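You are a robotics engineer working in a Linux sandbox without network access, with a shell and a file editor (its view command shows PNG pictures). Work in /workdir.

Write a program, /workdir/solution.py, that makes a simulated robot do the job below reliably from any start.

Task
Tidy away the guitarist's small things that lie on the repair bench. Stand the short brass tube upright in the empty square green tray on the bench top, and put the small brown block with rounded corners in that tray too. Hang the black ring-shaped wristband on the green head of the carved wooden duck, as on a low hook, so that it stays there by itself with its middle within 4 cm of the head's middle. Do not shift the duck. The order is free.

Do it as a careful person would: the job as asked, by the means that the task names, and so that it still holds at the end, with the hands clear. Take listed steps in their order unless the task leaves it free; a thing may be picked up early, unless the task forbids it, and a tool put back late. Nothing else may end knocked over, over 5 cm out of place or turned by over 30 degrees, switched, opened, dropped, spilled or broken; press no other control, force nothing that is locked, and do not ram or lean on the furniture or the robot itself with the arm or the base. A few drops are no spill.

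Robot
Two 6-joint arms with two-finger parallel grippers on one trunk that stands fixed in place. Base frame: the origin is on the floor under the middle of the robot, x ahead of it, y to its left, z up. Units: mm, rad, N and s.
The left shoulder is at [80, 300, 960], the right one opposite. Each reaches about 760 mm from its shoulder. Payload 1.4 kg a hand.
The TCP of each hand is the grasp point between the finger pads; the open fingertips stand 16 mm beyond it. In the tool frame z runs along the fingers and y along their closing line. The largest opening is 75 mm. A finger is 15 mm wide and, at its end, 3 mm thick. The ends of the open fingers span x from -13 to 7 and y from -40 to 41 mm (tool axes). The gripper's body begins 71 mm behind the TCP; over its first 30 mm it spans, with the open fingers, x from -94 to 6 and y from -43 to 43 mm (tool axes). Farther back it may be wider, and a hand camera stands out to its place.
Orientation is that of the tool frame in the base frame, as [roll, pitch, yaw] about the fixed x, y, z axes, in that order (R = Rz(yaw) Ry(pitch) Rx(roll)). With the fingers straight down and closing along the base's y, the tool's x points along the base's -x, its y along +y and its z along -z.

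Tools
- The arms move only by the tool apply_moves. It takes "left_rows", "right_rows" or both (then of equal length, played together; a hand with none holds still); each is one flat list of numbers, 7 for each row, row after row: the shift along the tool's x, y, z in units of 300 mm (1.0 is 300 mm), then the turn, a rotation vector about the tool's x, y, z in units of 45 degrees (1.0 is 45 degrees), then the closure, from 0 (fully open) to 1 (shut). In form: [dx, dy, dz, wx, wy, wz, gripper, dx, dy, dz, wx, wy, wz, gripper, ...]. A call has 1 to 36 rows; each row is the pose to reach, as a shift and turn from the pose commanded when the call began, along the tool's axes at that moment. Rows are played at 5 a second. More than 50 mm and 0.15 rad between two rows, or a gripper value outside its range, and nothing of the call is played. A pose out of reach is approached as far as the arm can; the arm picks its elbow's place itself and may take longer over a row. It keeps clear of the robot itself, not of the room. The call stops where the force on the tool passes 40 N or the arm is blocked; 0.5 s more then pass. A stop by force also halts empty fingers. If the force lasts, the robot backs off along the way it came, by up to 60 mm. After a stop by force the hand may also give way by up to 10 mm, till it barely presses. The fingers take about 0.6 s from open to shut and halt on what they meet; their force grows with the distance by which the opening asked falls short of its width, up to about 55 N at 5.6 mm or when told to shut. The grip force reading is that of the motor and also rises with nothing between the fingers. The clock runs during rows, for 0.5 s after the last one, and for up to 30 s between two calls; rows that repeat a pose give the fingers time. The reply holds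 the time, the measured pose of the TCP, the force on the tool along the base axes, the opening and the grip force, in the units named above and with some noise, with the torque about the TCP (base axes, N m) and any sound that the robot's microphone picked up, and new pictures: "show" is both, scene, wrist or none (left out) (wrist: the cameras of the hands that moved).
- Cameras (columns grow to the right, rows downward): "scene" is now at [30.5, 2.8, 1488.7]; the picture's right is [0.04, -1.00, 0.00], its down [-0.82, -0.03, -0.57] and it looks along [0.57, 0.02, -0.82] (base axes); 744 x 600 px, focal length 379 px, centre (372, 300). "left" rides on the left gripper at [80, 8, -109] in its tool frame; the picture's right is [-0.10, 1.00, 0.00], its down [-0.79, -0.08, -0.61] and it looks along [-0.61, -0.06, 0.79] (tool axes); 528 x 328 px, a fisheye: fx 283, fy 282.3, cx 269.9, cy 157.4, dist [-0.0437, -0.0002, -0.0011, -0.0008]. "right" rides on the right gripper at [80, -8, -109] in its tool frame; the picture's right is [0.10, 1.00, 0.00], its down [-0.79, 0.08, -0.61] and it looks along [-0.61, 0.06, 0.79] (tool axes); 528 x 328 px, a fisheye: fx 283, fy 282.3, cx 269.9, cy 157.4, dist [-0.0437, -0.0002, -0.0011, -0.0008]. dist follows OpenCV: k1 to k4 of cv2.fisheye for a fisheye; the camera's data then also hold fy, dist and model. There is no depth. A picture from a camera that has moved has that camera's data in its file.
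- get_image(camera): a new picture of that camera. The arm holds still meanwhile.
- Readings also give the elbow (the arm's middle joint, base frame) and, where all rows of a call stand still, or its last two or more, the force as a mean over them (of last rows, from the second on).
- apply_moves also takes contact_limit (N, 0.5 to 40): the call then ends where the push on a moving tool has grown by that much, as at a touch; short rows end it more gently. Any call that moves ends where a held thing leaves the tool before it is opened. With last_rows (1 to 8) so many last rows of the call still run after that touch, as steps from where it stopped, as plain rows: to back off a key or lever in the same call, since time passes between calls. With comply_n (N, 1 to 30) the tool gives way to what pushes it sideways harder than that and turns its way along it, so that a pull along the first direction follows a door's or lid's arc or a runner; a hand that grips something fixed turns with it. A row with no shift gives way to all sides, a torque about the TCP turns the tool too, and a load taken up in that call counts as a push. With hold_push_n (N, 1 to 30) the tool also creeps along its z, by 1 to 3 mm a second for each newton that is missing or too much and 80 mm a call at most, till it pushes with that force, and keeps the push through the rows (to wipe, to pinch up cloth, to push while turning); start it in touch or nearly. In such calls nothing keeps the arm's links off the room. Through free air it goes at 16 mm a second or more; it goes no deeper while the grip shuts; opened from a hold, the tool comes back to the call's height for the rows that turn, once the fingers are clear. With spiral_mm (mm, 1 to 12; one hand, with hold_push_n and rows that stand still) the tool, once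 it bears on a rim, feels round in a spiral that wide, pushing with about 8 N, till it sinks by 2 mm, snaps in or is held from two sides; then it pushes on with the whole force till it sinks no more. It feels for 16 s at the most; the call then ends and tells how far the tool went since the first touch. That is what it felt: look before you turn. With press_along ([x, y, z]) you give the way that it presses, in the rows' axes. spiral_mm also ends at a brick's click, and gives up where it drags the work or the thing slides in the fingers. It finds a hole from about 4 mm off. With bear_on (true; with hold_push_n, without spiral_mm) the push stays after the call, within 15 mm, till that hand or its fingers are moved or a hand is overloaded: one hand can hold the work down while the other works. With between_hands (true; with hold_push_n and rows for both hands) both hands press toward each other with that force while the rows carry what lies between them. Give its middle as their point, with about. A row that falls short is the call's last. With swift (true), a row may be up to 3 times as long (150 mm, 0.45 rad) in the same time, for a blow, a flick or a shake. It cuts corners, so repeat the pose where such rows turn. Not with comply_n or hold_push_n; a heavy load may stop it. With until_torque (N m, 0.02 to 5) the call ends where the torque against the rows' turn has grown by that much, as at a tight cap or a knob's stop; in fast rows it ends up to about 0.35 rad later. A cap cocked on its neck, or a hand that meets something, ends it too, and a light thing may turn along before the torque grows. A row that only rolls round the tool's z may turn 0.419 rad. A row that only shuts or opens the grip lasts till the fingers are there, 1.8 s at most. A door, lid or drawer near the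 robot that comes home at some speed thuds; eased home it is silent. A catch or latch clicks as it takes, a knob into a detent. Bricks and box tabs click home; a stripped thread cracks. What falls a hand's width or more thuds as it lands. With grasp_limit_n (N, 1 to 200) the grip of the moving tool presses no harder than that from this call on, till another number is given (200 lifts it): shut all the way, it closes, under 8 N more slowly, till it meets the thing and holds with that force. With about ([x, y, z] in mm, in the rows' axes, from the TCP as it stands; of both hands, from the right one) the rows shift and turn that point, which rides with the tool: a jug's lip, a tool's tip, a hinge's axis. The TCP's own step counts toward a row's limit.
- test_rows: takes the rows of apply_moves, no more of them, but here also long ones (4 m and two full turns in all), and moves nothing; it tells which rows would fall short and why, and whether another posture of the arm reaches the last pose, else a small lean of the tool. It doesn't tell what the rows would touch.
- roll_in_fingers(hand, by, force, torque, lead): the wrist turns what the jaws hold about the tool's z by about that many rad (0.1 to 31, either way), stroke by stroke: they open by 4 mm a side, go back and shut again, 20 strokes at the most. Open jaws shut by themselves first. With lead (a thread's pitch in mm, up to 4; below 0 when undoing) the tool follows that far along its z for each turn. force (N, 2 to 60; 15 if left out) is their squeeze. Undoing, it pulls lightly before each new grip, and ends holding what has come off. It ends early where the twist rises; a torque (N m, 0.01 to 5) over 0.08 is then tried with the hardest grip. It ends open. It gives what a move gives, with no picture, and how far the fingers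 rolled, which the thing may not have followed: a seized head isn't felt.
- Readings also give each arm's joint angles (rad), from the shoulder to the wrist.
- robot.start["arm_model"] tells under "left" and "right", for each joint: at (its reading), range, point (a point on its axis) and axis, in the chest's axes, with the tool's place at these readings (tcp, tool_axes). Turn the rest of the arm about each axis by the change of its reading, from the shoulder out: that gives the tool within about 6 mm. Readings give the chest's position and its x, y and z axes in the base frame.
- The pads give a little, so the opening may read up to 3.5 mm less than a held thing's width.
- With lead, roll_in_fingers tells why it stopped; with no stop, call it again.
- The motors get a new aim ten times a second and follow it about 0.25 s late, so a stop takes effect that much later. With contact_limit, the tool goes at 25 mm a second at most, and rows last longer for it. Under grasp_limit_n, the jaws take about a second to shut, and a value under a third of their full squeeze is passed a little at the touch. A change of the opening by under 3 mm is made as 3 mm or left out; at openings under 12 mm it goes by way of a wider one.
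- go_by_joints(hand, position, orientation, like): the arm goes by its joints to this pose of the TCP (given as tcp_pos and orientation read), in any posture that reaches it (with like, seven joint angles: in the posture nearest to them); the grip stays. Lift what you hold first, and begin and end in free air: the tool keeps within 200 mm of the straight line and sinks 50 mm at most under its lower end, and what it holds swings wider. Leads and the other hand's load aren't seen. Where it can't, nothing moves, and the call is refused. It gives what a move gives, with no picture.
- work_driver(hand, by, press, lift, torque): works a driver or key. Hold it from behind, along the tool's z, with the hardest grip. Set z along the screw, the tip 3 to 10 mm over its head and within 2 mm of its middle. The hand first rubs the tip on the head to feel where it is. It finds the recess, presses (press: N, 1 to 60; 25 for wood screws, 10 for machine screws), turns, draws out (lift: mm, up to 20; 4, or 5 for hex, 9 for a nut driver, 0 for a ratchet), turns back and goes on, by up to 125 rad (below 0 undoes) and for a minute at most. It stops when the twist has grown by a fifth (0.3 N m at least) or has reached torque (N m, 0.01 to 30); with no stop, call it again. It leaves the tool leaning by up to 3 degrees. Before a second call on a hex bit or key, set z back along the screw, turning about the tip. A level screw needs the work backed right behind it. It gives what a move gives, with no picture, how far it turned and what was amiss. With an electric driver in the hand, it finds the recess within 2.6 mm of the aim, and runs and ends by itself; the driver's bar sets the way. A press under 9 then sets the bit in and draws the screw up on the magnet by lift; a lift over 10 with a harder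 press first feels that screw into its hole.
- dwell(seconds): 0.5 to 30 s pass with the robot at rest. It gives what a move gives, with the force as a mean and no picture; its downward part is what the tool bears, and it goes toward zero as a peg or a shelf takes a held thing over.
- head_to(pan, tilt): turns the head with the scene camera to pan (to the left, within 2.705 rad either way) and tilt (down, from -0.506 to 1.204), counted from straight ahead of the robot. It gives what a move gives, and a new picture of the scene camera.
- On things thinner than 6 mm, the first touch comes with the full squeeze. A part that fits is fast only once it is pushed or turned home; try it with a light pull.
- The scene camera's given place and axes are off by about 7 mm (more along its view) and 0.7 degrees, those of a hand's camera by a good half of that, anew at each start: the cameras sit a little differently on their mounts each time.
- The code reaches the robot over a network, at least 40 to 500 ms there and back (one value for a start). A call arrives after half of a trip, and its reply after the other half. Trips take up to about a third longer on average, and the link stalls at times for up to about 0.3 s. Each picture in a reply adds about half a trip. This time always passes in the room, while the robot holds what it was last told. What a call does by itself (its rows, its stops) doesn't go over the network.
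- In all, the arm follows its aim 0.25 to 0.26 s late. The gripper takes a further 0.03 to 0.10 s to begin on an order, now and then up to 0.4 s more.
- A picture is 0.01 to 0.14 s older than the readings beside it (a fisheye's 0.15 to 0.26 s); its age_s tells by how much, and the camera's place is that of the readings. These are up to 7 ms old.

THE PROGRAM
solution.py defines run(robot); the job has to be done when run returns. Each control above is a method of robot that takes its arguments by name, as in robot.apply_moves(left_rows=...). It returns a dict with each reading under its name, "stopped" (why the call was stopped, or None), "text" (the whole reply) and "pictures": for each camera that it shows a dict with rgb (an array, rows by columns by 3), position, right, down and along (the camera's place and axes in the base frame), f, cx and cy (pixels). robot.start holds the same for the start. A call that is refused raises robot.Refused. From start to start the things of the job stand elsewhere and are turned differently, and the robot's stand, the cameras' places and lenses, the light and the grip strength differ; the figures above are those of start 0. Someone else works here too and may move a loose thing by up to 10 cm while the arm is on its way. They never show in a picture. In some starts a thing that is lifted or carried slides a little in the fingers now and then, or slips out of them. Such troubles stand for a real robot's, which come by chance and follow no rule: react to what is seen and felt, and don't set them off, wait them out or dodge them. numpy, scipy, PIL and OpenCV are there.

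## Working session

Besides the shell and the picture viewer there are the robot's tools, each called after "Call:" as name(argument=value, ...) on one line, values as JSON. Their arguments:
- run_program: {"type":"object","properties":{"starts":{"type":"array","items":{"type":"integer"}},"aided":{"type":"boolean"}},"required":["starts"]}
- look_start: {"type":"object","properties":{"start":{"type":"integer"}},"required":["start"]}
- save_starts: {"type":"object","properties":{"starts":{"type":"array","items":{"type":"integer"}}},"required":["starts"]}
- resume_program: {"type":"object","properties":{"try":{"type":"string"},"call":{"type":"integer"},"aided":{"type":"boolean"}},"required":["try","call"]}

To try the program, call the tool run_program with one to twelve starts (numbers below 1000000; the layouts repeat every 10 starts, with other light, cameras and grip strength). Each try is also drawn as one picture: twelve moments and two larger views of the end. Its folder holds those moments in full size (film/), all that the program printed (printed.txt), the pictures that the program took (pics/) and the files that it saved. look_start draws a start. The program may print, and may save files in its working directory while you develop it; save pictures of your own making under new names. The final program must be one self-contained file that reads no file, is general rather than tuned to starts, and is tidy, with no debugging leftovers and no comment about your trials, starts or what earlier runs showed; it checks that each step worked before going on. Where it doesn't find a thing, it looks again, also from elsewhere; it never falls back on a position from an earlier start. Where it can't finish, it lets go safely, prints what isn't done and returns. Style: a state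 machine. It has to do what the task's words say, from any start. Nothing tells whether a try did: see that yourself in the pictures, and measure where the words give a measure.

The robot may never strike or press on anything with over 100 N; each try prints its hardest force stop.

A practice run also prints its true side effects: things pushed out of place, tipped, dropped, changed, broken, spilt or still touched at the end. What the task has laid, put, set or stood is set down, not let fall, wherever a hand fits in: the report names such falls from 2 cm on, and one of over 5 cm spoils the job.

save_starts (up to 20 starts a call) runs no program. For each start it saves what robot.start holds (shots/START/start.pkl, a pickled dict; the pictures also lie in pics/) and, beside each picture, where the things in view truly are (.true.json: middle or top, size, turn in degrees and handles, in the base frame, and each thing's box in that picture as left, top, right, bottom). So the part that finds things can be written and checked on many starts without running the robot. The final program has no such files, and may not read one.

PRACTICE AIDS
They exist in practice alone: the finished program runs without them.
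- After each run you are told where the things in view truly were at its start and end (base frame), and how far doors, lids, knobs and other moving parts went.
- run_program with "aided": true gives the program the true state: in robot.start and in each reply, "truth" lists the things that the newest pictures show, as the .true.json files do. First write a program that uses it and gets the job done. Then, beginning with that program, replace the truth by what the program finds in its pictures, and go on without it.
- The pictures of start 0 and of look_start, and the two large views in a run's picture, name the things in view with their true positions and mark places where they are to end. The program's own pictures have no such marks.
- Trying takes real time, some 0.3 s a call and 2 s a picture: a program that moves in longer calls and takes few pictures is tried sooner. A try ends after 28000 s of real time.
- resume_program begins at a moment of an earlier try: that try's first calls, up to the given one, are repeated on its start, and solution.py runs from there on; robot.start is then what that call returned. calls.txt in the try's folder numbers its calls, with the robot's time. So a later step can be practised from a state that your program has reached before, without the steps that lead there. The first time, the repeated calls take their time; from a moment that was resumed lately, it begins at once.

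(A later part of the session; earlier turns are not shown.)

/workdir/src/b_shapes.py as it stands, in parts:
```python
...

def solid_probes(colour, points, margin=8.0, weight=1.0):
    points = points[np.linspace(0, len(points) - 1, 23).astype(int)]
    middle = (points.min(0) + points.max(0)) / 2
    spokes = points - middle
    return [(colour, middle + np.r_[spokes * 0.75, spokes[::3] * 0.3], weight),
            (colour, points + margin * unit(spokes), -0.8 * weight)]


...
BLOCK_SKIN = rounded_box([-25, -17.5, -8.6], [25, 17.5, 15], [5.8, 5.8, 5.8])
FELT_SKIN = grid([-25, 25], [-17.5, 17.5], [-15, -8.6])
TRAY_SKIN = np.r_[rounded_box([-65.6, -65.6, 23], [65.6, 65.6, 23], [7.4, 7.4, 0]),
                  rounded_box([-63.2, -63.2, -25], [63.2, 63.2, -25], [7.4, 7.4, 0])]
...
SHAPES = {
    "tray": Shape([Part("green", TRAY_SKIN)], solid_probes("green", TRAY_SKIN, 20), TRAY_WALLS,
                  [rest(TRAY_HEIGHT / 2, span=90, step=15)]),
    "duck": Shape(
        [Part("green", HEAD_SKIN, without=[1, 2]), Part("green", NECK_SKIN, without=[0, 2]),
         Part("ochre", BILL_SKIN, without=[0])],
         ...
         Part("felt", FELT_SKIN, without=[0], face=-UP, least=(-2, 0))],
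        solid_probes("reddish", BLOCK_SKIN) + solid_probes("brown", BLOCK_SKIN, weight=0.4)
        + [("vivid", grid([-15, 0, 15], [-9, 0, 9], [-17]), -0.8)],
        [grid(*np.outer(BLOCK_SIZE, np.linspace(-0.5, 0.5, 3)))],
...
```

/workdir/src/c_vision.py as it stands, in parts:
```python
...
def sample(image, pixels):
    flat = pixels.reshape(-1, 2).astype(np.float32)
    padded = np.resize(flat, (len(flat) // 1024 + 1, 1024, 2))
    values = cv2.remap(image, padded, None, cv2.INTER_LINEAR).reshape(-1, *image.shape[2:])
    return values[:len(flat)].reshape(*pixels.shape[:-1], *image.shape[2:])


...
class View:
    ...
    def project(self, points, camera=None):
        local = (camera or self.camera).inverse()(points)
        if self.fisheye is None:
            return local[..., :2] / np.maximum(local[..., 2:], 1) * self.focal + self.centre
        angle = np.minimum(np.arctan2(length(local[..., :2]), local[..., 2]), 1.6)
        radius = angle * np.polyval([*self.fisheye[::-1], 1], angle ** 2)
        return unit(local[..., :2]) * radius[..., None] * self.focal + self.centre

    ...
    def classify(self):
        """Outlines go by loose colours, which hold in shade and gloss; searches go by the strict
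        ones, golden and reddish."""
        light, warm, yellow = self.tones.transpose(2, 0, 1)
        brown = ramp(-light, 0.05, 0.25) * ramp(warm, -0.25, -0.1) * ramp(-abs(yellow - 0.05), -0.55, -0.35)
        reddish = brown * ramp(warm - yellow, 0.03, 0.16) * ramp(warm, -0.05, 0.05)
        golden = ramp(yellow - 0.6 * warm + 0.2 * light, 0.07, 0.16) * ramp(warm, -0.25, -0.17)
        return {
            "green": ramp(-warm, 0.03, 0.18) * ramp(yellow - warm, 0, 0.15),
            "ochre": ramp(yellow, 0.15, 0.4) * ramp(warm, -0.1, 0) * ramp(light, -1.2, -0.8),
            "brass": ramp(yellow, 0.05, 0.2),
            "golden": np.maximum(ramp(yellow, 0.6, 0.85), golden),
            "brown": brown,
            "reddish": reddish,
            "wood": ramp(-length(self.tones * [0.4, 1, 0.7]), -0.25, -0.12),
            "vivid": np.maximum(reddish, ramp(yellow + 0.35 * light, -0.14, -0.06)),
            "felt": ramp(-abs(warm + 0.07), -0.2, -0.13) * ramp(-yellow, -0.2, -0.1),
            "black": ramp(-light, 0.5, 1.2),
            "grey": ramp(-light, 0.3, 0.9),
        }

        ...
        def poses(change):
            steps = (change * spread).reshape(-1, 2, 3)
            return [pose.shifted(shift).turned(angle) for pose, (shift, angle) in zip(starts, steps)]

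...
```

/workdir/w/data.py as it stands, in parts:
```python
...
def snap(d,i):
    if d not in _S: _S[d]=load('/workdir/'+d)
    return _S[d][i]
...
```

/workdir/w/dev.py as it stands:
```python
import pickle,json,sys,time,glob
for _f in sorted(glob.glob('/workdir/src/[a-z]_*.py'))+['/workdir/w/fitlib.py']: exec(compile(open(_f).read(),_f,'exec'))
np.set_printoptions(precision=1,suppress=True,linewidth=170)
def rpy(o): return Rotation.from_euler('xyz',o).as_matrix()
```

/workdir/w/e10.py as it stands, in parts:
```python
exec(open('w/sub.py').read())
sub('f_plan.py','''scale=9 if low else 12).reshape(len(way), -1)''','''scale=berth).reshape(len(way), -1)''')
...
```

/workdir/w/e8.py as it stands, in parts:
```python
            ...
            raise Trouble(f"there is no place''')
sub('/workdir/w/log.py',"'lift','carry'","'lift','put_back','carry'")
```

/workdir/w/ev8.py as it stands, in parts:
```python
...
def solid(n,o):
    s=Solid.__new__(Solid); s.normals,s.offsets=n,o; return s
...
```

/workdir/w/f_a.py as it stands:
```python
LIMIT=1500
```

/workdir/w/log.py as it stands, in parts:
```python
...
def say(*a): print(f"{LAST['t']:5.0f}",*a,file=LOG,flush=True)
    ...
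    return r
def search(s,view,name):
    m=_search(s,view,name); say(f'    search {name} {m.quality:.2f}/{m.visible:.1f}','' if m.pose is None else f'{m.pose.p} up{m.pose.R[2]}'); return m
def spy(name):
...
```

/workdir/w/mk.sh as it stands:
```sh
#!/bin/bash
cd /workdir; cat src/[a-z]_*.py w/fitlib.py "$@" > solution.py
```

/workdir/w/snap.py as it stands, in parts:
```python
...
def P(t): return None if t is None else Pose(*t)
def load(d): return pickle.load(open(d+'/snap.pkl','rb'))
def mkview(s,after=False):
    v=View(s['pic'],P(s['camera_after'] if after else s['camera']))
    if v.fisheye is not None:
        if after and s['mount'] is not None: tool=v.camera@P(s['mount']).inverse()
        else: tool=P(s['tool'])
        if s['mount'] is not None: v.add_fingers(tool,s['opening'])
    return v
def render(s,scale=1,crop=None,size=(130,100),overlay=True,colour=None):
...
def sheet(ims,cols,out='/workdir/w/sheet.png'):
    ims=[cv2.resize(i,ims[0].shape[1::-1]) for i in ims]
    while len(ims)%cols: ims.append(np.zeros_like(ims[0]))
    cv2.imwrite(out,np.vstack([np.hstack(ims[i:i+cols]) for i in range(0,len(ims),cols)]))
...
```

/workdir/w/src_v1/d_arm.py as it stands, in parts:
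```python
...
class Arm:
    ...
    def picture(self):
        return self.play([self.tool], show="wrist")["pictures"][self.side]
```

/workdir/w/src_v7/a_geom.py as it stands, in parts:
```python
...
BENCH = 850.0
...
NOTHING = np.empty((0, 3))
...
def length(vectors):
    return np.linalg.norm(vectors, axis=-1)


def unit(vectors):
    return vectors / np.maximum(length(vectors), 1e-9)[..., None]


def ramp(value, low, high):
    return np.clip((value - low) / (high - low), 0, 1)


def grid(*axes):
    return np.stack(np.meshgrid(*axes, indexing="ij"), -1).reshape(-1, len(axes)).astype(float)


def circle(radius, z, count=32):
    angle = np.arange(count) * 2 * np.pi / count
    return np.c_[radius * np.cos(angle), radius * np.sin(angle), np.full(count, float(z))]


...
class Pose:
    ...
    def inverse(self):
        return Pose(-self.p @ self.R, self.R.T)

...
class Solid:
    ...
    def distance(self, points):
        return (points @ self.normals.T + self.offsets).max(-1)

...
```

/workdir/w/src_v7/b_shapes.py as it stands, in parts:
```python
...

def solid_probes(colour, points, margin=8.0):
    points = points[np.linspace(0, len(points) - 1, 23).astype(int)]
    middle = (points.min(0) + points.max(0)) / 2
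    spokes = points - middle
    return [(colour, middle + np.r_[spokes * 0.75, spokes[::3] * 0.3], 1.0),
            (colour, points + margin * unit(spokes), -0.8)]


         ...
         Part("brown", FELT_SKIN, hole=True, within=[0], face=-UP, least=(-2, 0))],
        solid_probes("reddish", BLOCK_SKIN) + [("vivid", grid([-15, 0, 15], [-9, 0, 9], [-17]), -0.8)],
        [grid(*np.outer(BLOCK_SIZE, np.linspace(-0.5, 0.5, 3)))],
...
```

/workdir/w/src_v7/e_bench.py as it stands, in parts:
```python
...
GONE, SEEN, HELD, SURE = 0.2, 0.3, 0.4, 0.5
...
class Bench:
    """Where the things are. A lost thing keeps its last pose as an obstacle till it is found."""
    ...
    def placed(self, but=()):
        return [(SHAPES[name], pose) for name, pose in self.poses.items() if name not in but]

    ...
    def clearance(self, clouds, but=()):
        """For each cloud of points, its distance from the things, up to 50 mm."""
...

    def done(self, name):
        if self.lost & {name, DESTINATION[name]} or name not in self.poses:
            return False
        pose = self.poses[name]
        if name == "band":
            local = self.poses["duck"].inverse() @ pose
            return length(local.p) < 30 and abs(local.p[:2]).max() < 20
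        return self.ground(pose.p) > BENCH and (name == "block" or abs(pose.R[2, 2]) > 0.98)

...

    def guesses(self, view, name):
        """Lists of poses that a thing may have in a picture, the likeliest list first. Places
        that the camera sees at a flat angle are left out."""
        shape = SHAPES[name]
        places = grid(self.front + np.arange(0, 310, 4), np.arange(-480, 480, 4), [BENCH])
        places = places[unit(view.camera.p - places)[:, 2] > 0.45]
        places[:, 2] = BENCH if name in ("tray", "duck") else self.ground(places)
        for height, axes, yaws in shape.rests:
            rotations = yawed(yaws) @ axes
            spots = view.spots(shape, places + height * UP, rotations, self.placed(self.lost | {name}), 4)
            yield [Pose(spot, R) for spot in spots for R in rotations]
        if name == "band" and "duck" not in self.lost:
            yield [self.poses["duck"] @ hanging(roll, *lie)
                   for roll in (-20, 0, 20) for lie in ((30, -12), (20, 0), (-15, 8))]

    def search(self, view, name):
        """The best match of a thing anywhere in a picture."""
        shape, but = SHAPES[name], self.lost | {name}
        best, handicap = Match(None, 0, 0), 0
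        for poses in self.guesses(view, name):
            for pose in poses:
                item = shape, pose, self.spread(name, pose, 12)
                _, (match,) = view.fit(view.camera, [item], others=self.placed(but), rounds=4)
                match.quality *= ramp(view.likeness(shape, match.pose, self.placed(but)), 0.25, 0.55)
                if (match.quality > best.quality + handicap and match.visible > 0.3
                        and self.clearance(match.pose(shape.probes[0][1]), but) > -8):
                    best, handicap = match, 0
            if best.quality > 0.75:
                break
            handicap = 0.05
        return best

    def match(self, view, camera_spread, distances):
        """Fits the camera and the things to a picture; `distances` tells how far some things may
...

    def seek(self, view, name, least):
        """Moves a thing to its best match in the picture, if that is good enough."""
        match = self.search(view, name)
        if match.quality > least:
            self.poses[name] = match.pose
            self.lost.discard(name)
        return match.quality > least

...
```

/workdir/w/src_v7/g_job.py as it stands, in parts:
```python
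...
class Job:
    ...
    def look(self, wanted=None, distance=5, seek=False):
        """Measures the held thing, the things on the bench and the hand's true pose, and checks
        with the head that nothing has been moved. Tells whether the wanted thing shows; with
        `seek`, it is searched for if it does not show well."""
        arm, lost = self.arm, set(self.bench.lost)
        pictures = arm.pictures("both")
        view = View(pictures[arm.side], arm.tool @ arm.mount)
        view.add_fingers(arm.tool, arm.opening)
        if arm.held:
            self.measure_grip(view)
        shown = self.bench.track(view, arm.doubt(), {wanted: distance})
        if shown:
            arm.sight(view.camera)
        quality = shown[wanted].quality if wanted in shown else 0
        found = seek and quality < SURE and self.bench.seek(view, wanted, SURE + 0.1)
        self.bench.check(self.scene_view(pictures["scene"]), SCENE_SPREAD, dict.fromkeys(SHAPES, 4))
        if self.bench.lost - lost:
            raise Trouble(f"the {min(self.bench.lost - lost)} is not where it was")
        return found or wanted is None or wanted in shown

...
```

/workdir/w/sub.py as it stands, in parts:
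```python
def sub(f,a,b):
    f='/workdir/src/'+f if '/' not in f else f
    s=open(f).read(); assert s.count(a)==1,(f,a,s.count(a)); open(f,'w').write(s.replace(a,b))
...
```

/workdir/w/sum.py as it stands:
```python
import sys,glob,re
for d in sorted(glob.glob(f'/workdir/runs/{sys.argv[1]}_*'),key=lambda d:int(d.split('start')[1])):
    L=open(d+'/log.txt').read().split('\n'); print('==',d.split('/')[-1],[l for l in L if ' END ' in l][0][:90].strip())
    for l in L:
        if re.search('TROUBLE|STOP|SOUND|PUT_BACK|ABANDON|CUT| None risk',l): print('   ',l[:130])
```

```bash
cd /workdir && export OMP_NUM_THREADS=1 OPENBLAS_NUM_THREADS=1; python3 - <<'E'
exec(open('w/sub.py').read())
sub('src/b_shapes.py','''def solid_probes(colour, points, margin=8.0, weight=1.0):''','''def solid_probes(colour, points, margin=8.0):''')
sub('src/b_shapes.py','''spokes[::3] * 0.3], weight),
            (colour, points + margin * unit(spokes), -0.8 * weight)]''','''spokes[::3] * 0.3], 1.0),
            (colour, points + margin * unit(spokes), -0.8)]''')
sub('src/b_shapes.py','''solid_probes("reddish", BLOCK_SKIN) + solid_probes("brown", BLOCK_SKIN, weight=0.4)
        + [("vivid", grid([-15, 0, 15], [-9, 0, 9], [-17]), -0.8)],''','''solid_probes("reddish", BLOCK_SKIN) + [("vivid", grid([-15, 0, 15], [-9, 0, 9], [-17]), -0.8)],''')
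sub('src/e_bench.py','''    def done(self, name):''','''    def overlaps(self, shape, pose, but):
        """Whether a shape would reach deep into one of the things, or one of them into it."""
        corners = np.concatenate([NOTHING] + [place(other.corners) for other, place in self.placed(but)])
        depths = [solid.distance(pose.inverse()(corners)).min(initial=0) for solid in shape.solids]
        return min(self.clearance(pose(shape.probes[0][1]), but), *depths) < -8

    def done(self, name):''')
sub('src/e_bench.py','''                        and self.clearance(match.pose(shape.probes[0][1]), but) > -8):''','''                        and not self.overlaps(shape, match.pose, but)):''')
E
python3 w/ev8.py block 033 032; python3 w/ev8.py tube 033 032;  python3 w/ev8.py band 033 032
```

```text
28 true [ 0.   0.   0.  65.2 76. ] false ['61#1 0.59 [567. -11. 868.] [0. 1. 0.]', '43#0 0.42 [741. 382. 868.] [0. 1. 0.]', '61#0 0.37 [723. 322. 868.] [0. 1. 0.]', '56#0 0.36 [730. 338. 868.] [0. 1. 0.]']
28 true [76.1 79.1 79.3 79.5 79.7] false ['43#1 0.49 [732. -25. 862.] [-1.  0.  0.]', '62#0 0.45 [723. -43. 862.] [-1.  0.  0.]', '62#1 0.41 [722. -36. 862.] [-1.  0.  0.]', '63#1 0.37 [722. -20. 862.] [-1.  0.  0.]']
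28 true [45.3 56.1 59.2 60.2 61. ] false ['40#1 0.35 [510. 140. 951.] [-1.  0.  1.]', '63#1 0.34 [510. 245. 951.] [-1.  0.  1.]', '61#1 0.29 [505. 186. 951.] [-1.  0.  1.]', '47#1 0.24 [464. 200. 950.] [-1.  0.  1.]']
```

```bash
cd /workdir && f(){ cut -c1-165 runs/033_start$1/log.txt | awk "\$1>=$2 && \$1<=$3" | grep -v "${4:-watch#}"; echo; }; f 55 103 126; f 57 110 117; f 58 118 133; awk '$2>=124 && $2<=133' runs/033_start58/moves.txt | cut -c1-120; f 63 56 64 xx; f 63 100 107 xx
```

```text
  104   look#22 c48 d[-1.9  2.   0.6] 0.3 tray:0.80/0.4 duck:0.64/0.5 band:0.89/0.7 tube:0.90/1.0 block:0.74/0.7  tube@[455.9  -1.9 880. ] 0.1s
  108   look#24 c50 d[-0.1  0.7 -0.9] 0.2 tray:0.76/0.4 duck:0.62/0.2 band:0.88/0.6 tube:0.91/1.0  tube@[455.5  -1.3 880. ] 0.1s
  111   look#26 c52 d[ 0.4 -0.3 -0.6] 0.3 tray:0.68/0.4 band:0.86/0.4 tube:0.92/1.0  tube@[455.   -0.9 880. ] 0.1s
  111 GRASP c52
  114 LIFT c53
  117     grip [12.  -0.1 31.3] d[ 9.7 -0.1 26.1] [-0.  -0.9  0.1] q0.65/0.8 w22.4 at [454.7  -2.  881.5] tilt0 
  117   look#28 c55 d[-0.2  0.2  0.5] 0.2 tray:0.77/0.4 duck:0.59/0.2 band:0.87/0.6  0.1s
  117 PUT_BACK c55
  118 RELEASE c56
  124   look#30 c59 d[0.2 0.4 0.3] 0.1 tray:0.83/0.4 duck:0.61/0.6 band:0.88/0.7 block:0.83/0.7 tube:0.88/1.0  tube@[455.4  -0.6 880. ] 0.1s
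  124 CHOOSE c59
  124   plan tube right tube risk 0.21 open 55 at [455.4  -0.6 892. ] lean 24 head 37 3.2s  
  124 APPROACH c59

  110   look#28 c53 d[-0.1  0.   0.1] 0.1 tray:0.73/0.4 band:0.48/0.2 tube:0.95/1.0  tube@[446.2 -18.1 880. ] 0.1s
  110 GRASP c53
  114 LIFT c54
  117     grip [23.5  1.  34.1] d[15.5  1.  23.8] [-1.8  0.1  1.1] q0.67/0.9 w22.3 at [444.1 -16.4 880.2] tilt2 
  117   look#30 c56 d[0.1 0.1 0.3] 0.1 tray:0.77/0.4 duck:0.64/0.5 band:0.87/0.5 block:0.43/0.2  0.1s
  117 PUT_BACK c56
  117 RELEASE c56

  122     grip [4.4 0.  8. ] SAME q0.63/0.6 w22.5 at [ 613.2 -185.5  956. ] tilt0 
  122   look#34 c61 d[-0.9  2.6 -1.1] 1.5 tray:0.92/0.5 band:0.84/0.5 block:0.92/1.0  tray@[ 638.4 -163.7  875. ] 0.1s
  128     grip [4.4 0.  8. ] SAME q0.39/0.4 w22.5 at [ 614.3 -186.1  906.5] tilt1 
  128   look#36 c65 d[ 1.1 -0.5 -1.2] 0.2 tray:0.80/0.8 block:0.87/0.7  tray@[ 636.9 -163.3  875. ] 0.1s
  132   TROUBLE Trouble('the right hand does not get to its place')
  132 RECOVER c68

62 125 r 7 cmd [ -1.9  -9.3 -57.9] at [598.9, -188.8, 925.7] F [-0.3, 0.8, 1.4] w 22.5
63 126 r 2 cmd [ 2.3 -0.5 14.6] at [600.4, -189.5, 926.4] F [-0.6, 1.0, -1.8] w 22.5
64 127 r 2 cmd [-0.9  2.2  2.2] at [600.0, -188.0, 926.7] F [0.0, 0.2, -1.5] w 22.5
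65 128 r 1 cmd [0. 0. 0.] at [600.0, -188.0, 926.7] F [-0.8, -0.6, -1.3] w 22.5
66 130 r 2 cmd [-2.3 -0.1  2.9] at [600.2, -187.6, 927.8] F [4.1, 0.9, -1.1] w 22.5
67 131 r 2 cmd [-1.5  1.   5.1] at [597.6, -187.3, 933.8] F [0.6, 0.1, -1.7] w 22.5
68 132 r 2 cmd [ -2.6  -1.2 -27.2] at [595.4, -186.6, 920.1] F [-4.7, -1.9, 0.6] w 22.5
   56   look#10 c23 d[ 1.2 -1.1  1.4] 0.2 tray:0.55/0.5 block:0.42/0.6 tube:0.90/1.0  tube@[639.2 -65.5 880. ] 0.1s
   56   watch#11 c23  duck:0.77/1.0 band:0.65/0.6 block:0.30/1.0  0.1s
   56 GRASP c23
   60 LIFT c24
   63     grip [12.3  0.   5.2] SAME q0.85/0.7 w22.5 at [638.3 -66.8 909.8] tilt0 
   63   look#12 c27 d[ 0.1 -0.5 -1.8] 0.2 tray:0.70/0.5 block:0.62/0.4  0.1s
   63     gone block 0.11/1.0
   63   watch#13 c27  duck:0.77/1.0 band:0.65/1.0 LOST block 0.1s
   63   TROUBLE Trouble('the block is not where it was')
   63 RECOVER c27

  106   look#23 c52 d[-0.2  2.9  0.8] 1.1 tray:0.88/0.6 duck:0.62/0.6 band:0.86/0.5 tube:0.80/0.6  block@[ 446.  -113.1  865. ] 0.1s
  106     search block 0.68/0.7 [554.3  50.6 867.5] up[0. 1. 0.]
  106     gone block 0.16/0.9
  106   watch#24 c52  duck:0.77/1.0 band:0.63/1.0 LOST block 0.1s
  106   TROUBLE Trouble('the block is not where it was')
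  106 RECOVER c52
```

```bash
cd /workdir && python3 - <<'E'
exec(open('/workdir/w/snap.py').read().split("if __name__")[0])
S=load('runs/033_start63'); ims=[]
s=dict(S[23]); s['after']=dict(s['after'],block=S[24]['poses']['block']); ims.append(render(s,3,'block',(107,80)))
for i in (11,13): ims.append(render(S[i],6,'block',(54,40)))
ims.append(render(S[13],6,'block',(54,40),False,'brown'))
for d,i in (('55',26),('55',28),('57',28),('57',30)):
    s=load('runs/033_start'+d)[i]; ims.append(render(s,1)[20:260,100:420])
sheet(ims,4)
E
```

```text
(no output)
```

View /workdir/w/sheet.png

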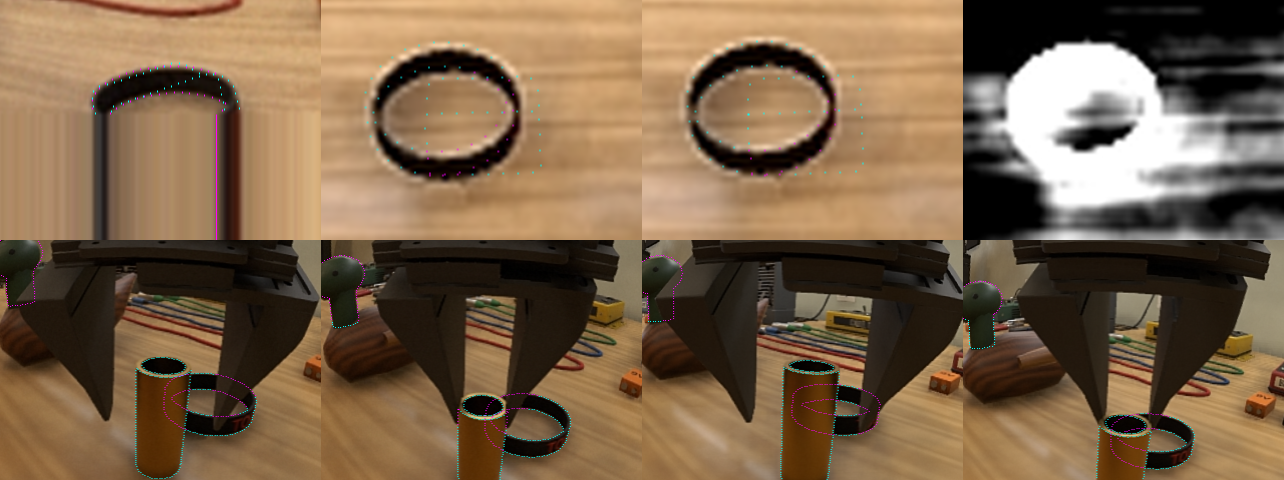

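```bash
cd /workdir && cat > w/t14.py <<'E'
exec(open('/workdir/w/snap.py').read().split("if __name__")[0])
np.set_printoptions(precision=2)
for d in sorted(glob.glob('runs/033*')+glob.glob('runs/032*')):
    S=load(d); out=[]
    for s in [[s for s in S if s['kind']=='explore' and (s['pic'].get('dist') is None)==k][0] for k in (True,False)]:
        v=mkview(s,True)
        for n,pts in (('band',circle(33,0,40)),('block',SHAPES['block'].probes[0][1])):
            px=v.project(P(s['after'][n])(pts)); t=sample(v.tones,px); r=sample(v.colours['reddish'],px)
            out.append(f"{n} r{r.mean():.1f} L{np.percentile(t[r>.3,0],[20,80]) if (r>.3).any() else ''}")
    print(d[-2:],*out)
E
python3 w/t14.py
```

```text
40 band r0.6 L[-2.34 -1.56] block r1.0 L[-0.57 -0.43] band r0.7 L[-2.19 -1.42] block r0.4 L[-0.47 -0.4 ]
42 band r0.7 L[-2.31 -1.53] block r1.0 L[-0.54 -0.44] band r0.6 L[-2.15 -1.43] block r0.9 L[-0.66 -0.44]
43 band r0.6 L[-2.35 -1.8 ] block r1.0 L[-0.54 -0.43] band r0.4 L[-2.08 -1.44] block r1.0 L[-0.57 -0.45]
47 band r0.8 L[-2.4  -1.35] block r1.0 L[-0.56 -0.42] band r0.7 L[-2.44 -1.67] block r0.0 L
54 band r0.2 L[-1.77 -1.69] block r0.9 L[-0.53 -0.43] band r0.5 L[-2.23 -1.56] block r0.9 L[-0.58 -0.44]
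55 band r0.5 L[-2.33 -1.62] block r0.9 L[-0.54 -0.44] band r0.6 L[-2.37 -1.53] block r0.0 L
56 band r0.5 L[-2.22 -1.85] block r1.0 L[-0.56 -0.46] band r0.7 L[-2.28 -1.74] block r0.8 L[-0.91 -0.44]
57 band r0.8 L[-2.31 -1.42] block r1.0 L[-0.54 -0.43] band r0.7 L[-2.39 -1.7 ] block r0.0 L
58 band r0.7 L[-2.29 -1.28] block r1.0 L[-0.67 -0.43] band r0.3 L[-2.19 -1.34] block r0.8 L[-0.91 -0.34]
59 band r0.3 L[-2.09 -1.68] block r1.0 L[-0.53 -0.42] band r0.5 L[-2.24 -1.46] block r1.0 L[-0.62 -0.46]
60 band r0.7 L[-2.33 -1.65] block r1.0 L[-0.55 -0.43] band r0.5 L[-2.1  -1.38] block r0.7 L[-0.53 -0.41]
61 band r0.8 L[-2.27 -1.38] block r1.0 L[-0.65 -0.33] band r0.6 L[-2.24 -1.56] block r0.9 L[-0.93 -0.43]
62 band r0.6 L[-2.1  -1.55] block r1.0 L[-0.62 -0.46] band r0.7 L[-2.35 -1.51] block r0.9 L[-0.68 -0.45]
63 band r0.8 L[-2.42 -1.55] block r1.0 L[-0.51 -0.4 ] band r0.5 L[-2.02 -1.2 ] block r1.0 L[-0.56 -0.42]
```

```bash
cd /workdir && export OMP_NUM_THREADS=1 OPENBLAS_NUM_THREADS=1; python3 - <<'E'
exec(open('w/sub.py').read())
sub('src/c_vision.py','ramp(warm, -0.05, 0.05)\n','ramp(warm, -0.05, 0.05) * ramp(light, -1.9, -1.4)\n')
sub('src/c_vision.py','''searches go by the strict
        ones, golden and reddish."""''','''searches go by the strict
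        ones: golden, reddish, and vivid for what cannot be the block's felt."""''')
sub('src/e_bench.py','''    def guesses(self, view, name):
        """Lists of poses that a thing may have in a picture, the likeliest list first. Places
        that the camera sees at a flat angle are left out."""''','''    def guesses(self, view, name, nearby):
        """Lists of poses that a thing may have in a picture, the likeliest list first. Places
        that the camera sees at a flat angle are left out."""''')
sub('src/e_bench.py','''        places[:, 2] = BENCH if''','''        if nearby:
            places = places[length((places - self.poses[name].p)[:, :2]) < 40]
        places[:, 2] = BENCH if''')
sub('src/e_bench.py','''    def search(self, view, name):
        """The best match of a thing anywhere in a picture."""''','''    def search(self, view, name, nearby=False):
        """The best match of a thing anywhere in a picture, or near its last place."""''')
sub('src/e_bench.py','self.guesses(view, name):','self.guesses(view, name, nearby):')
sub('src/e_bench.py','''    def seek(self, view, name, least):''','''    def seek(self, view, name, least, nearby=False):''')
sub('src/e_bench.py','match = self.search(view, name)\n','match = self.search(view, name, nearby)\n')
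sub('src/g_job.py','self.bench.seek(view, wanted, SURE + 0.1)','self.bench.seek(view, wanted, SURE + 0.1, nearby=True)')
sub('src/g_job.py','`seek`, it is searched for if it does not show well.','`seek`, it is searched for nearby if it does not show well.')
sub('w/log.py','''def search(s,view,name):
    m=_search(s,view,name); say(''','''def search(s,view,name,nearby):
    m=_search(s,view,name,nearby); (m.pose or not nearby) and say(''')
E
python3 - <<'E'
exec(open('/workdir/w/snap.py').read().split("if __name__")[0])
s=load('runs/033_start63')[23]; v=mkview(s,True); b=Bench(); b.poses={n:P(p) for n,p in s['after'].items()}; b.lost=set(); b.front=422
print(b.search(v,'block',True).quality,b.search(v,'block').quality, b.search(v,'tube',True).quality)
E
python3 w/ev8.py block 033 032; python3 w/ev8.py duck 033 032; python3 w/ev7.py block 025_start31 026_start46 023_start43 023_start48 | tail -12 | cut -c1-90
```

```text
0 0 0.795898685852275
28 true [ 0.   0.   0.  65.2 76. ] false ['58#0 0.43 [740. 407. 868.] [0. 1. 0.]', '43#0 0.42 [741. 382. 868.] [0. 1. 0.]', '55#1 0.39 [513.  -2. 865.] [ 0.  0. -1.]', '61#0 0.37 [723. 322. 868.] [0. 1. 0.]']
28 true [62.2 62.8 63.4 64.6 66.2] false ['43#0 0.37 [ 591. -116.  965.] [0. 0. 1.]', '63#0 0.36 [ 582. -111.  965.] [0. 0. 1.]', '58#0 0.32 [650. 460. 965.] [0. 0. 1.]', '59#0 0.32 [641. 406. 965.] [0. 0. 1.]']
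BAD 46#14 s [ 459. -136.  865.] t180: q0.36/1.0 e549 t90 4s
BAD 46#15 s [ 461. -137.  865.] t180: q0.42/1.0 e1 t180 4s
BAD 46#16 s [ 462. -136.  865.] t180: q0.20/1.0 e551 t90 4s
BAD 46#17 w [ 462. -136.  865.] t180: q0.26/0.5 e372 t90 4s
BAD 46#21 w [ 462. -136.  865.] t180: q0.00/0.0 e99 t0 2s
BAD 43#17 s [ 448. -243.  875.] t90: q0.69/1.0 e11 t0 5s
BAD 43#36 w [ 666. -179.  879.] t90: q0.29/0.7 e3 t90 2s
BAD 43#48 s [ 665. -178.  879.] t90: q0.44/1.0 e563 t90 4s
BAD 43#49 s [ 665. -178.  879.] t90: q0.31/1.0 e5 t90 4s
BAD 43#50 s [ 665. -178.  879.] t90: q0.33/1.0 e5 t90 4s
BAD 43#51 w [ 665. -177.  879.] t90: q0.32/1.0 e4 t90 3s
13 of 24 q [62.2 63.6 75.4]
```

```bash
cd /workdir && export OMP_NUM_THREADS=1 OPENBLAS_NUM_THREADS=1; python3 - <<'E'
exec(open('w/sub.py').read())
sub('src/c_vision.py','''            "felt": ramp(''','''            "pale": ramp(-abs(yellow + 0.23), -0.14, -0.08) * ramp(light, -0.2, 0),
            "felt": ramp(''')
sub('src/c_vision.py','ones: golden, reddish, and vivid for what cannot be the block\'s felt.','ones: golden, reddish, pale for the block\'s felt in the light, and vivid for what is no felt.')
sub('src/b_shapes.py','''[("vivid", grid([-15, 0, 15], [-9, 0, 9], [-17]), -0.8)]''','''[("pale", FELT_FACE, 0.45), ("vivid", FELT_FACE, -0.8)]''')
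sub('src/b_shapes.py','''TRAY_SKIN = ''','''FELT_FACE = grid([-15, 0, 15], [-9, 0, 9], [-17])
TRAY_SKIN = ''')
E
python3 w/ev8.py block 033 032; python3 w/ev7.py block 025_start31 026_start46 023_start43 023_start48 | tail -12 | cut -c1-90
```

```text
28 true [ 0.   0.   0.  65.2 76. ] false ['58#0 0.43 [740. 407. 868.] [0. 1. 0.]', '43#0 0.42 [741. 382. 868.] [0. 1. 0.]', '55#1 0.39 [513.  -2. 865.] [ 0.  0. -1.]', '61#0 0.37 [723. 322. 868.] [0. 1. 0.]']
BAD 43#17 s [ 448. -243.  875.] t90: q0.69/1.0 e11 t0 7s
BAD 43#36 w [ 666. -179.  879.] t90: q0.29/0.7 e3 t90 2s
BAD 43#48 s [ 665. -178.  879.] t90: q0.44/1.0 e563 t90 7s
BAD 43#49 s [ 665. -178.  879.] t90: q0.31/1.0 e5 t90 6s
BAD 43#50 s [ 665. -178.  879.] t90: q0.33/1.0 e5 t90 6s
BAD 43#51 w [ 665. -177.  879.] t90: q0.32/1.0 e4 t90 4s
18 of 24 q [58.2 62.  75.6]
```

```bash
cd /workdir && rm -rf w/src_v8 && cp -r src w/src_v8 && w/mk.sh w/f_a.py w/log.py
awk 'length>120{print FILENAME": "FNR}' src/*.py
```

```text
(no output)
```

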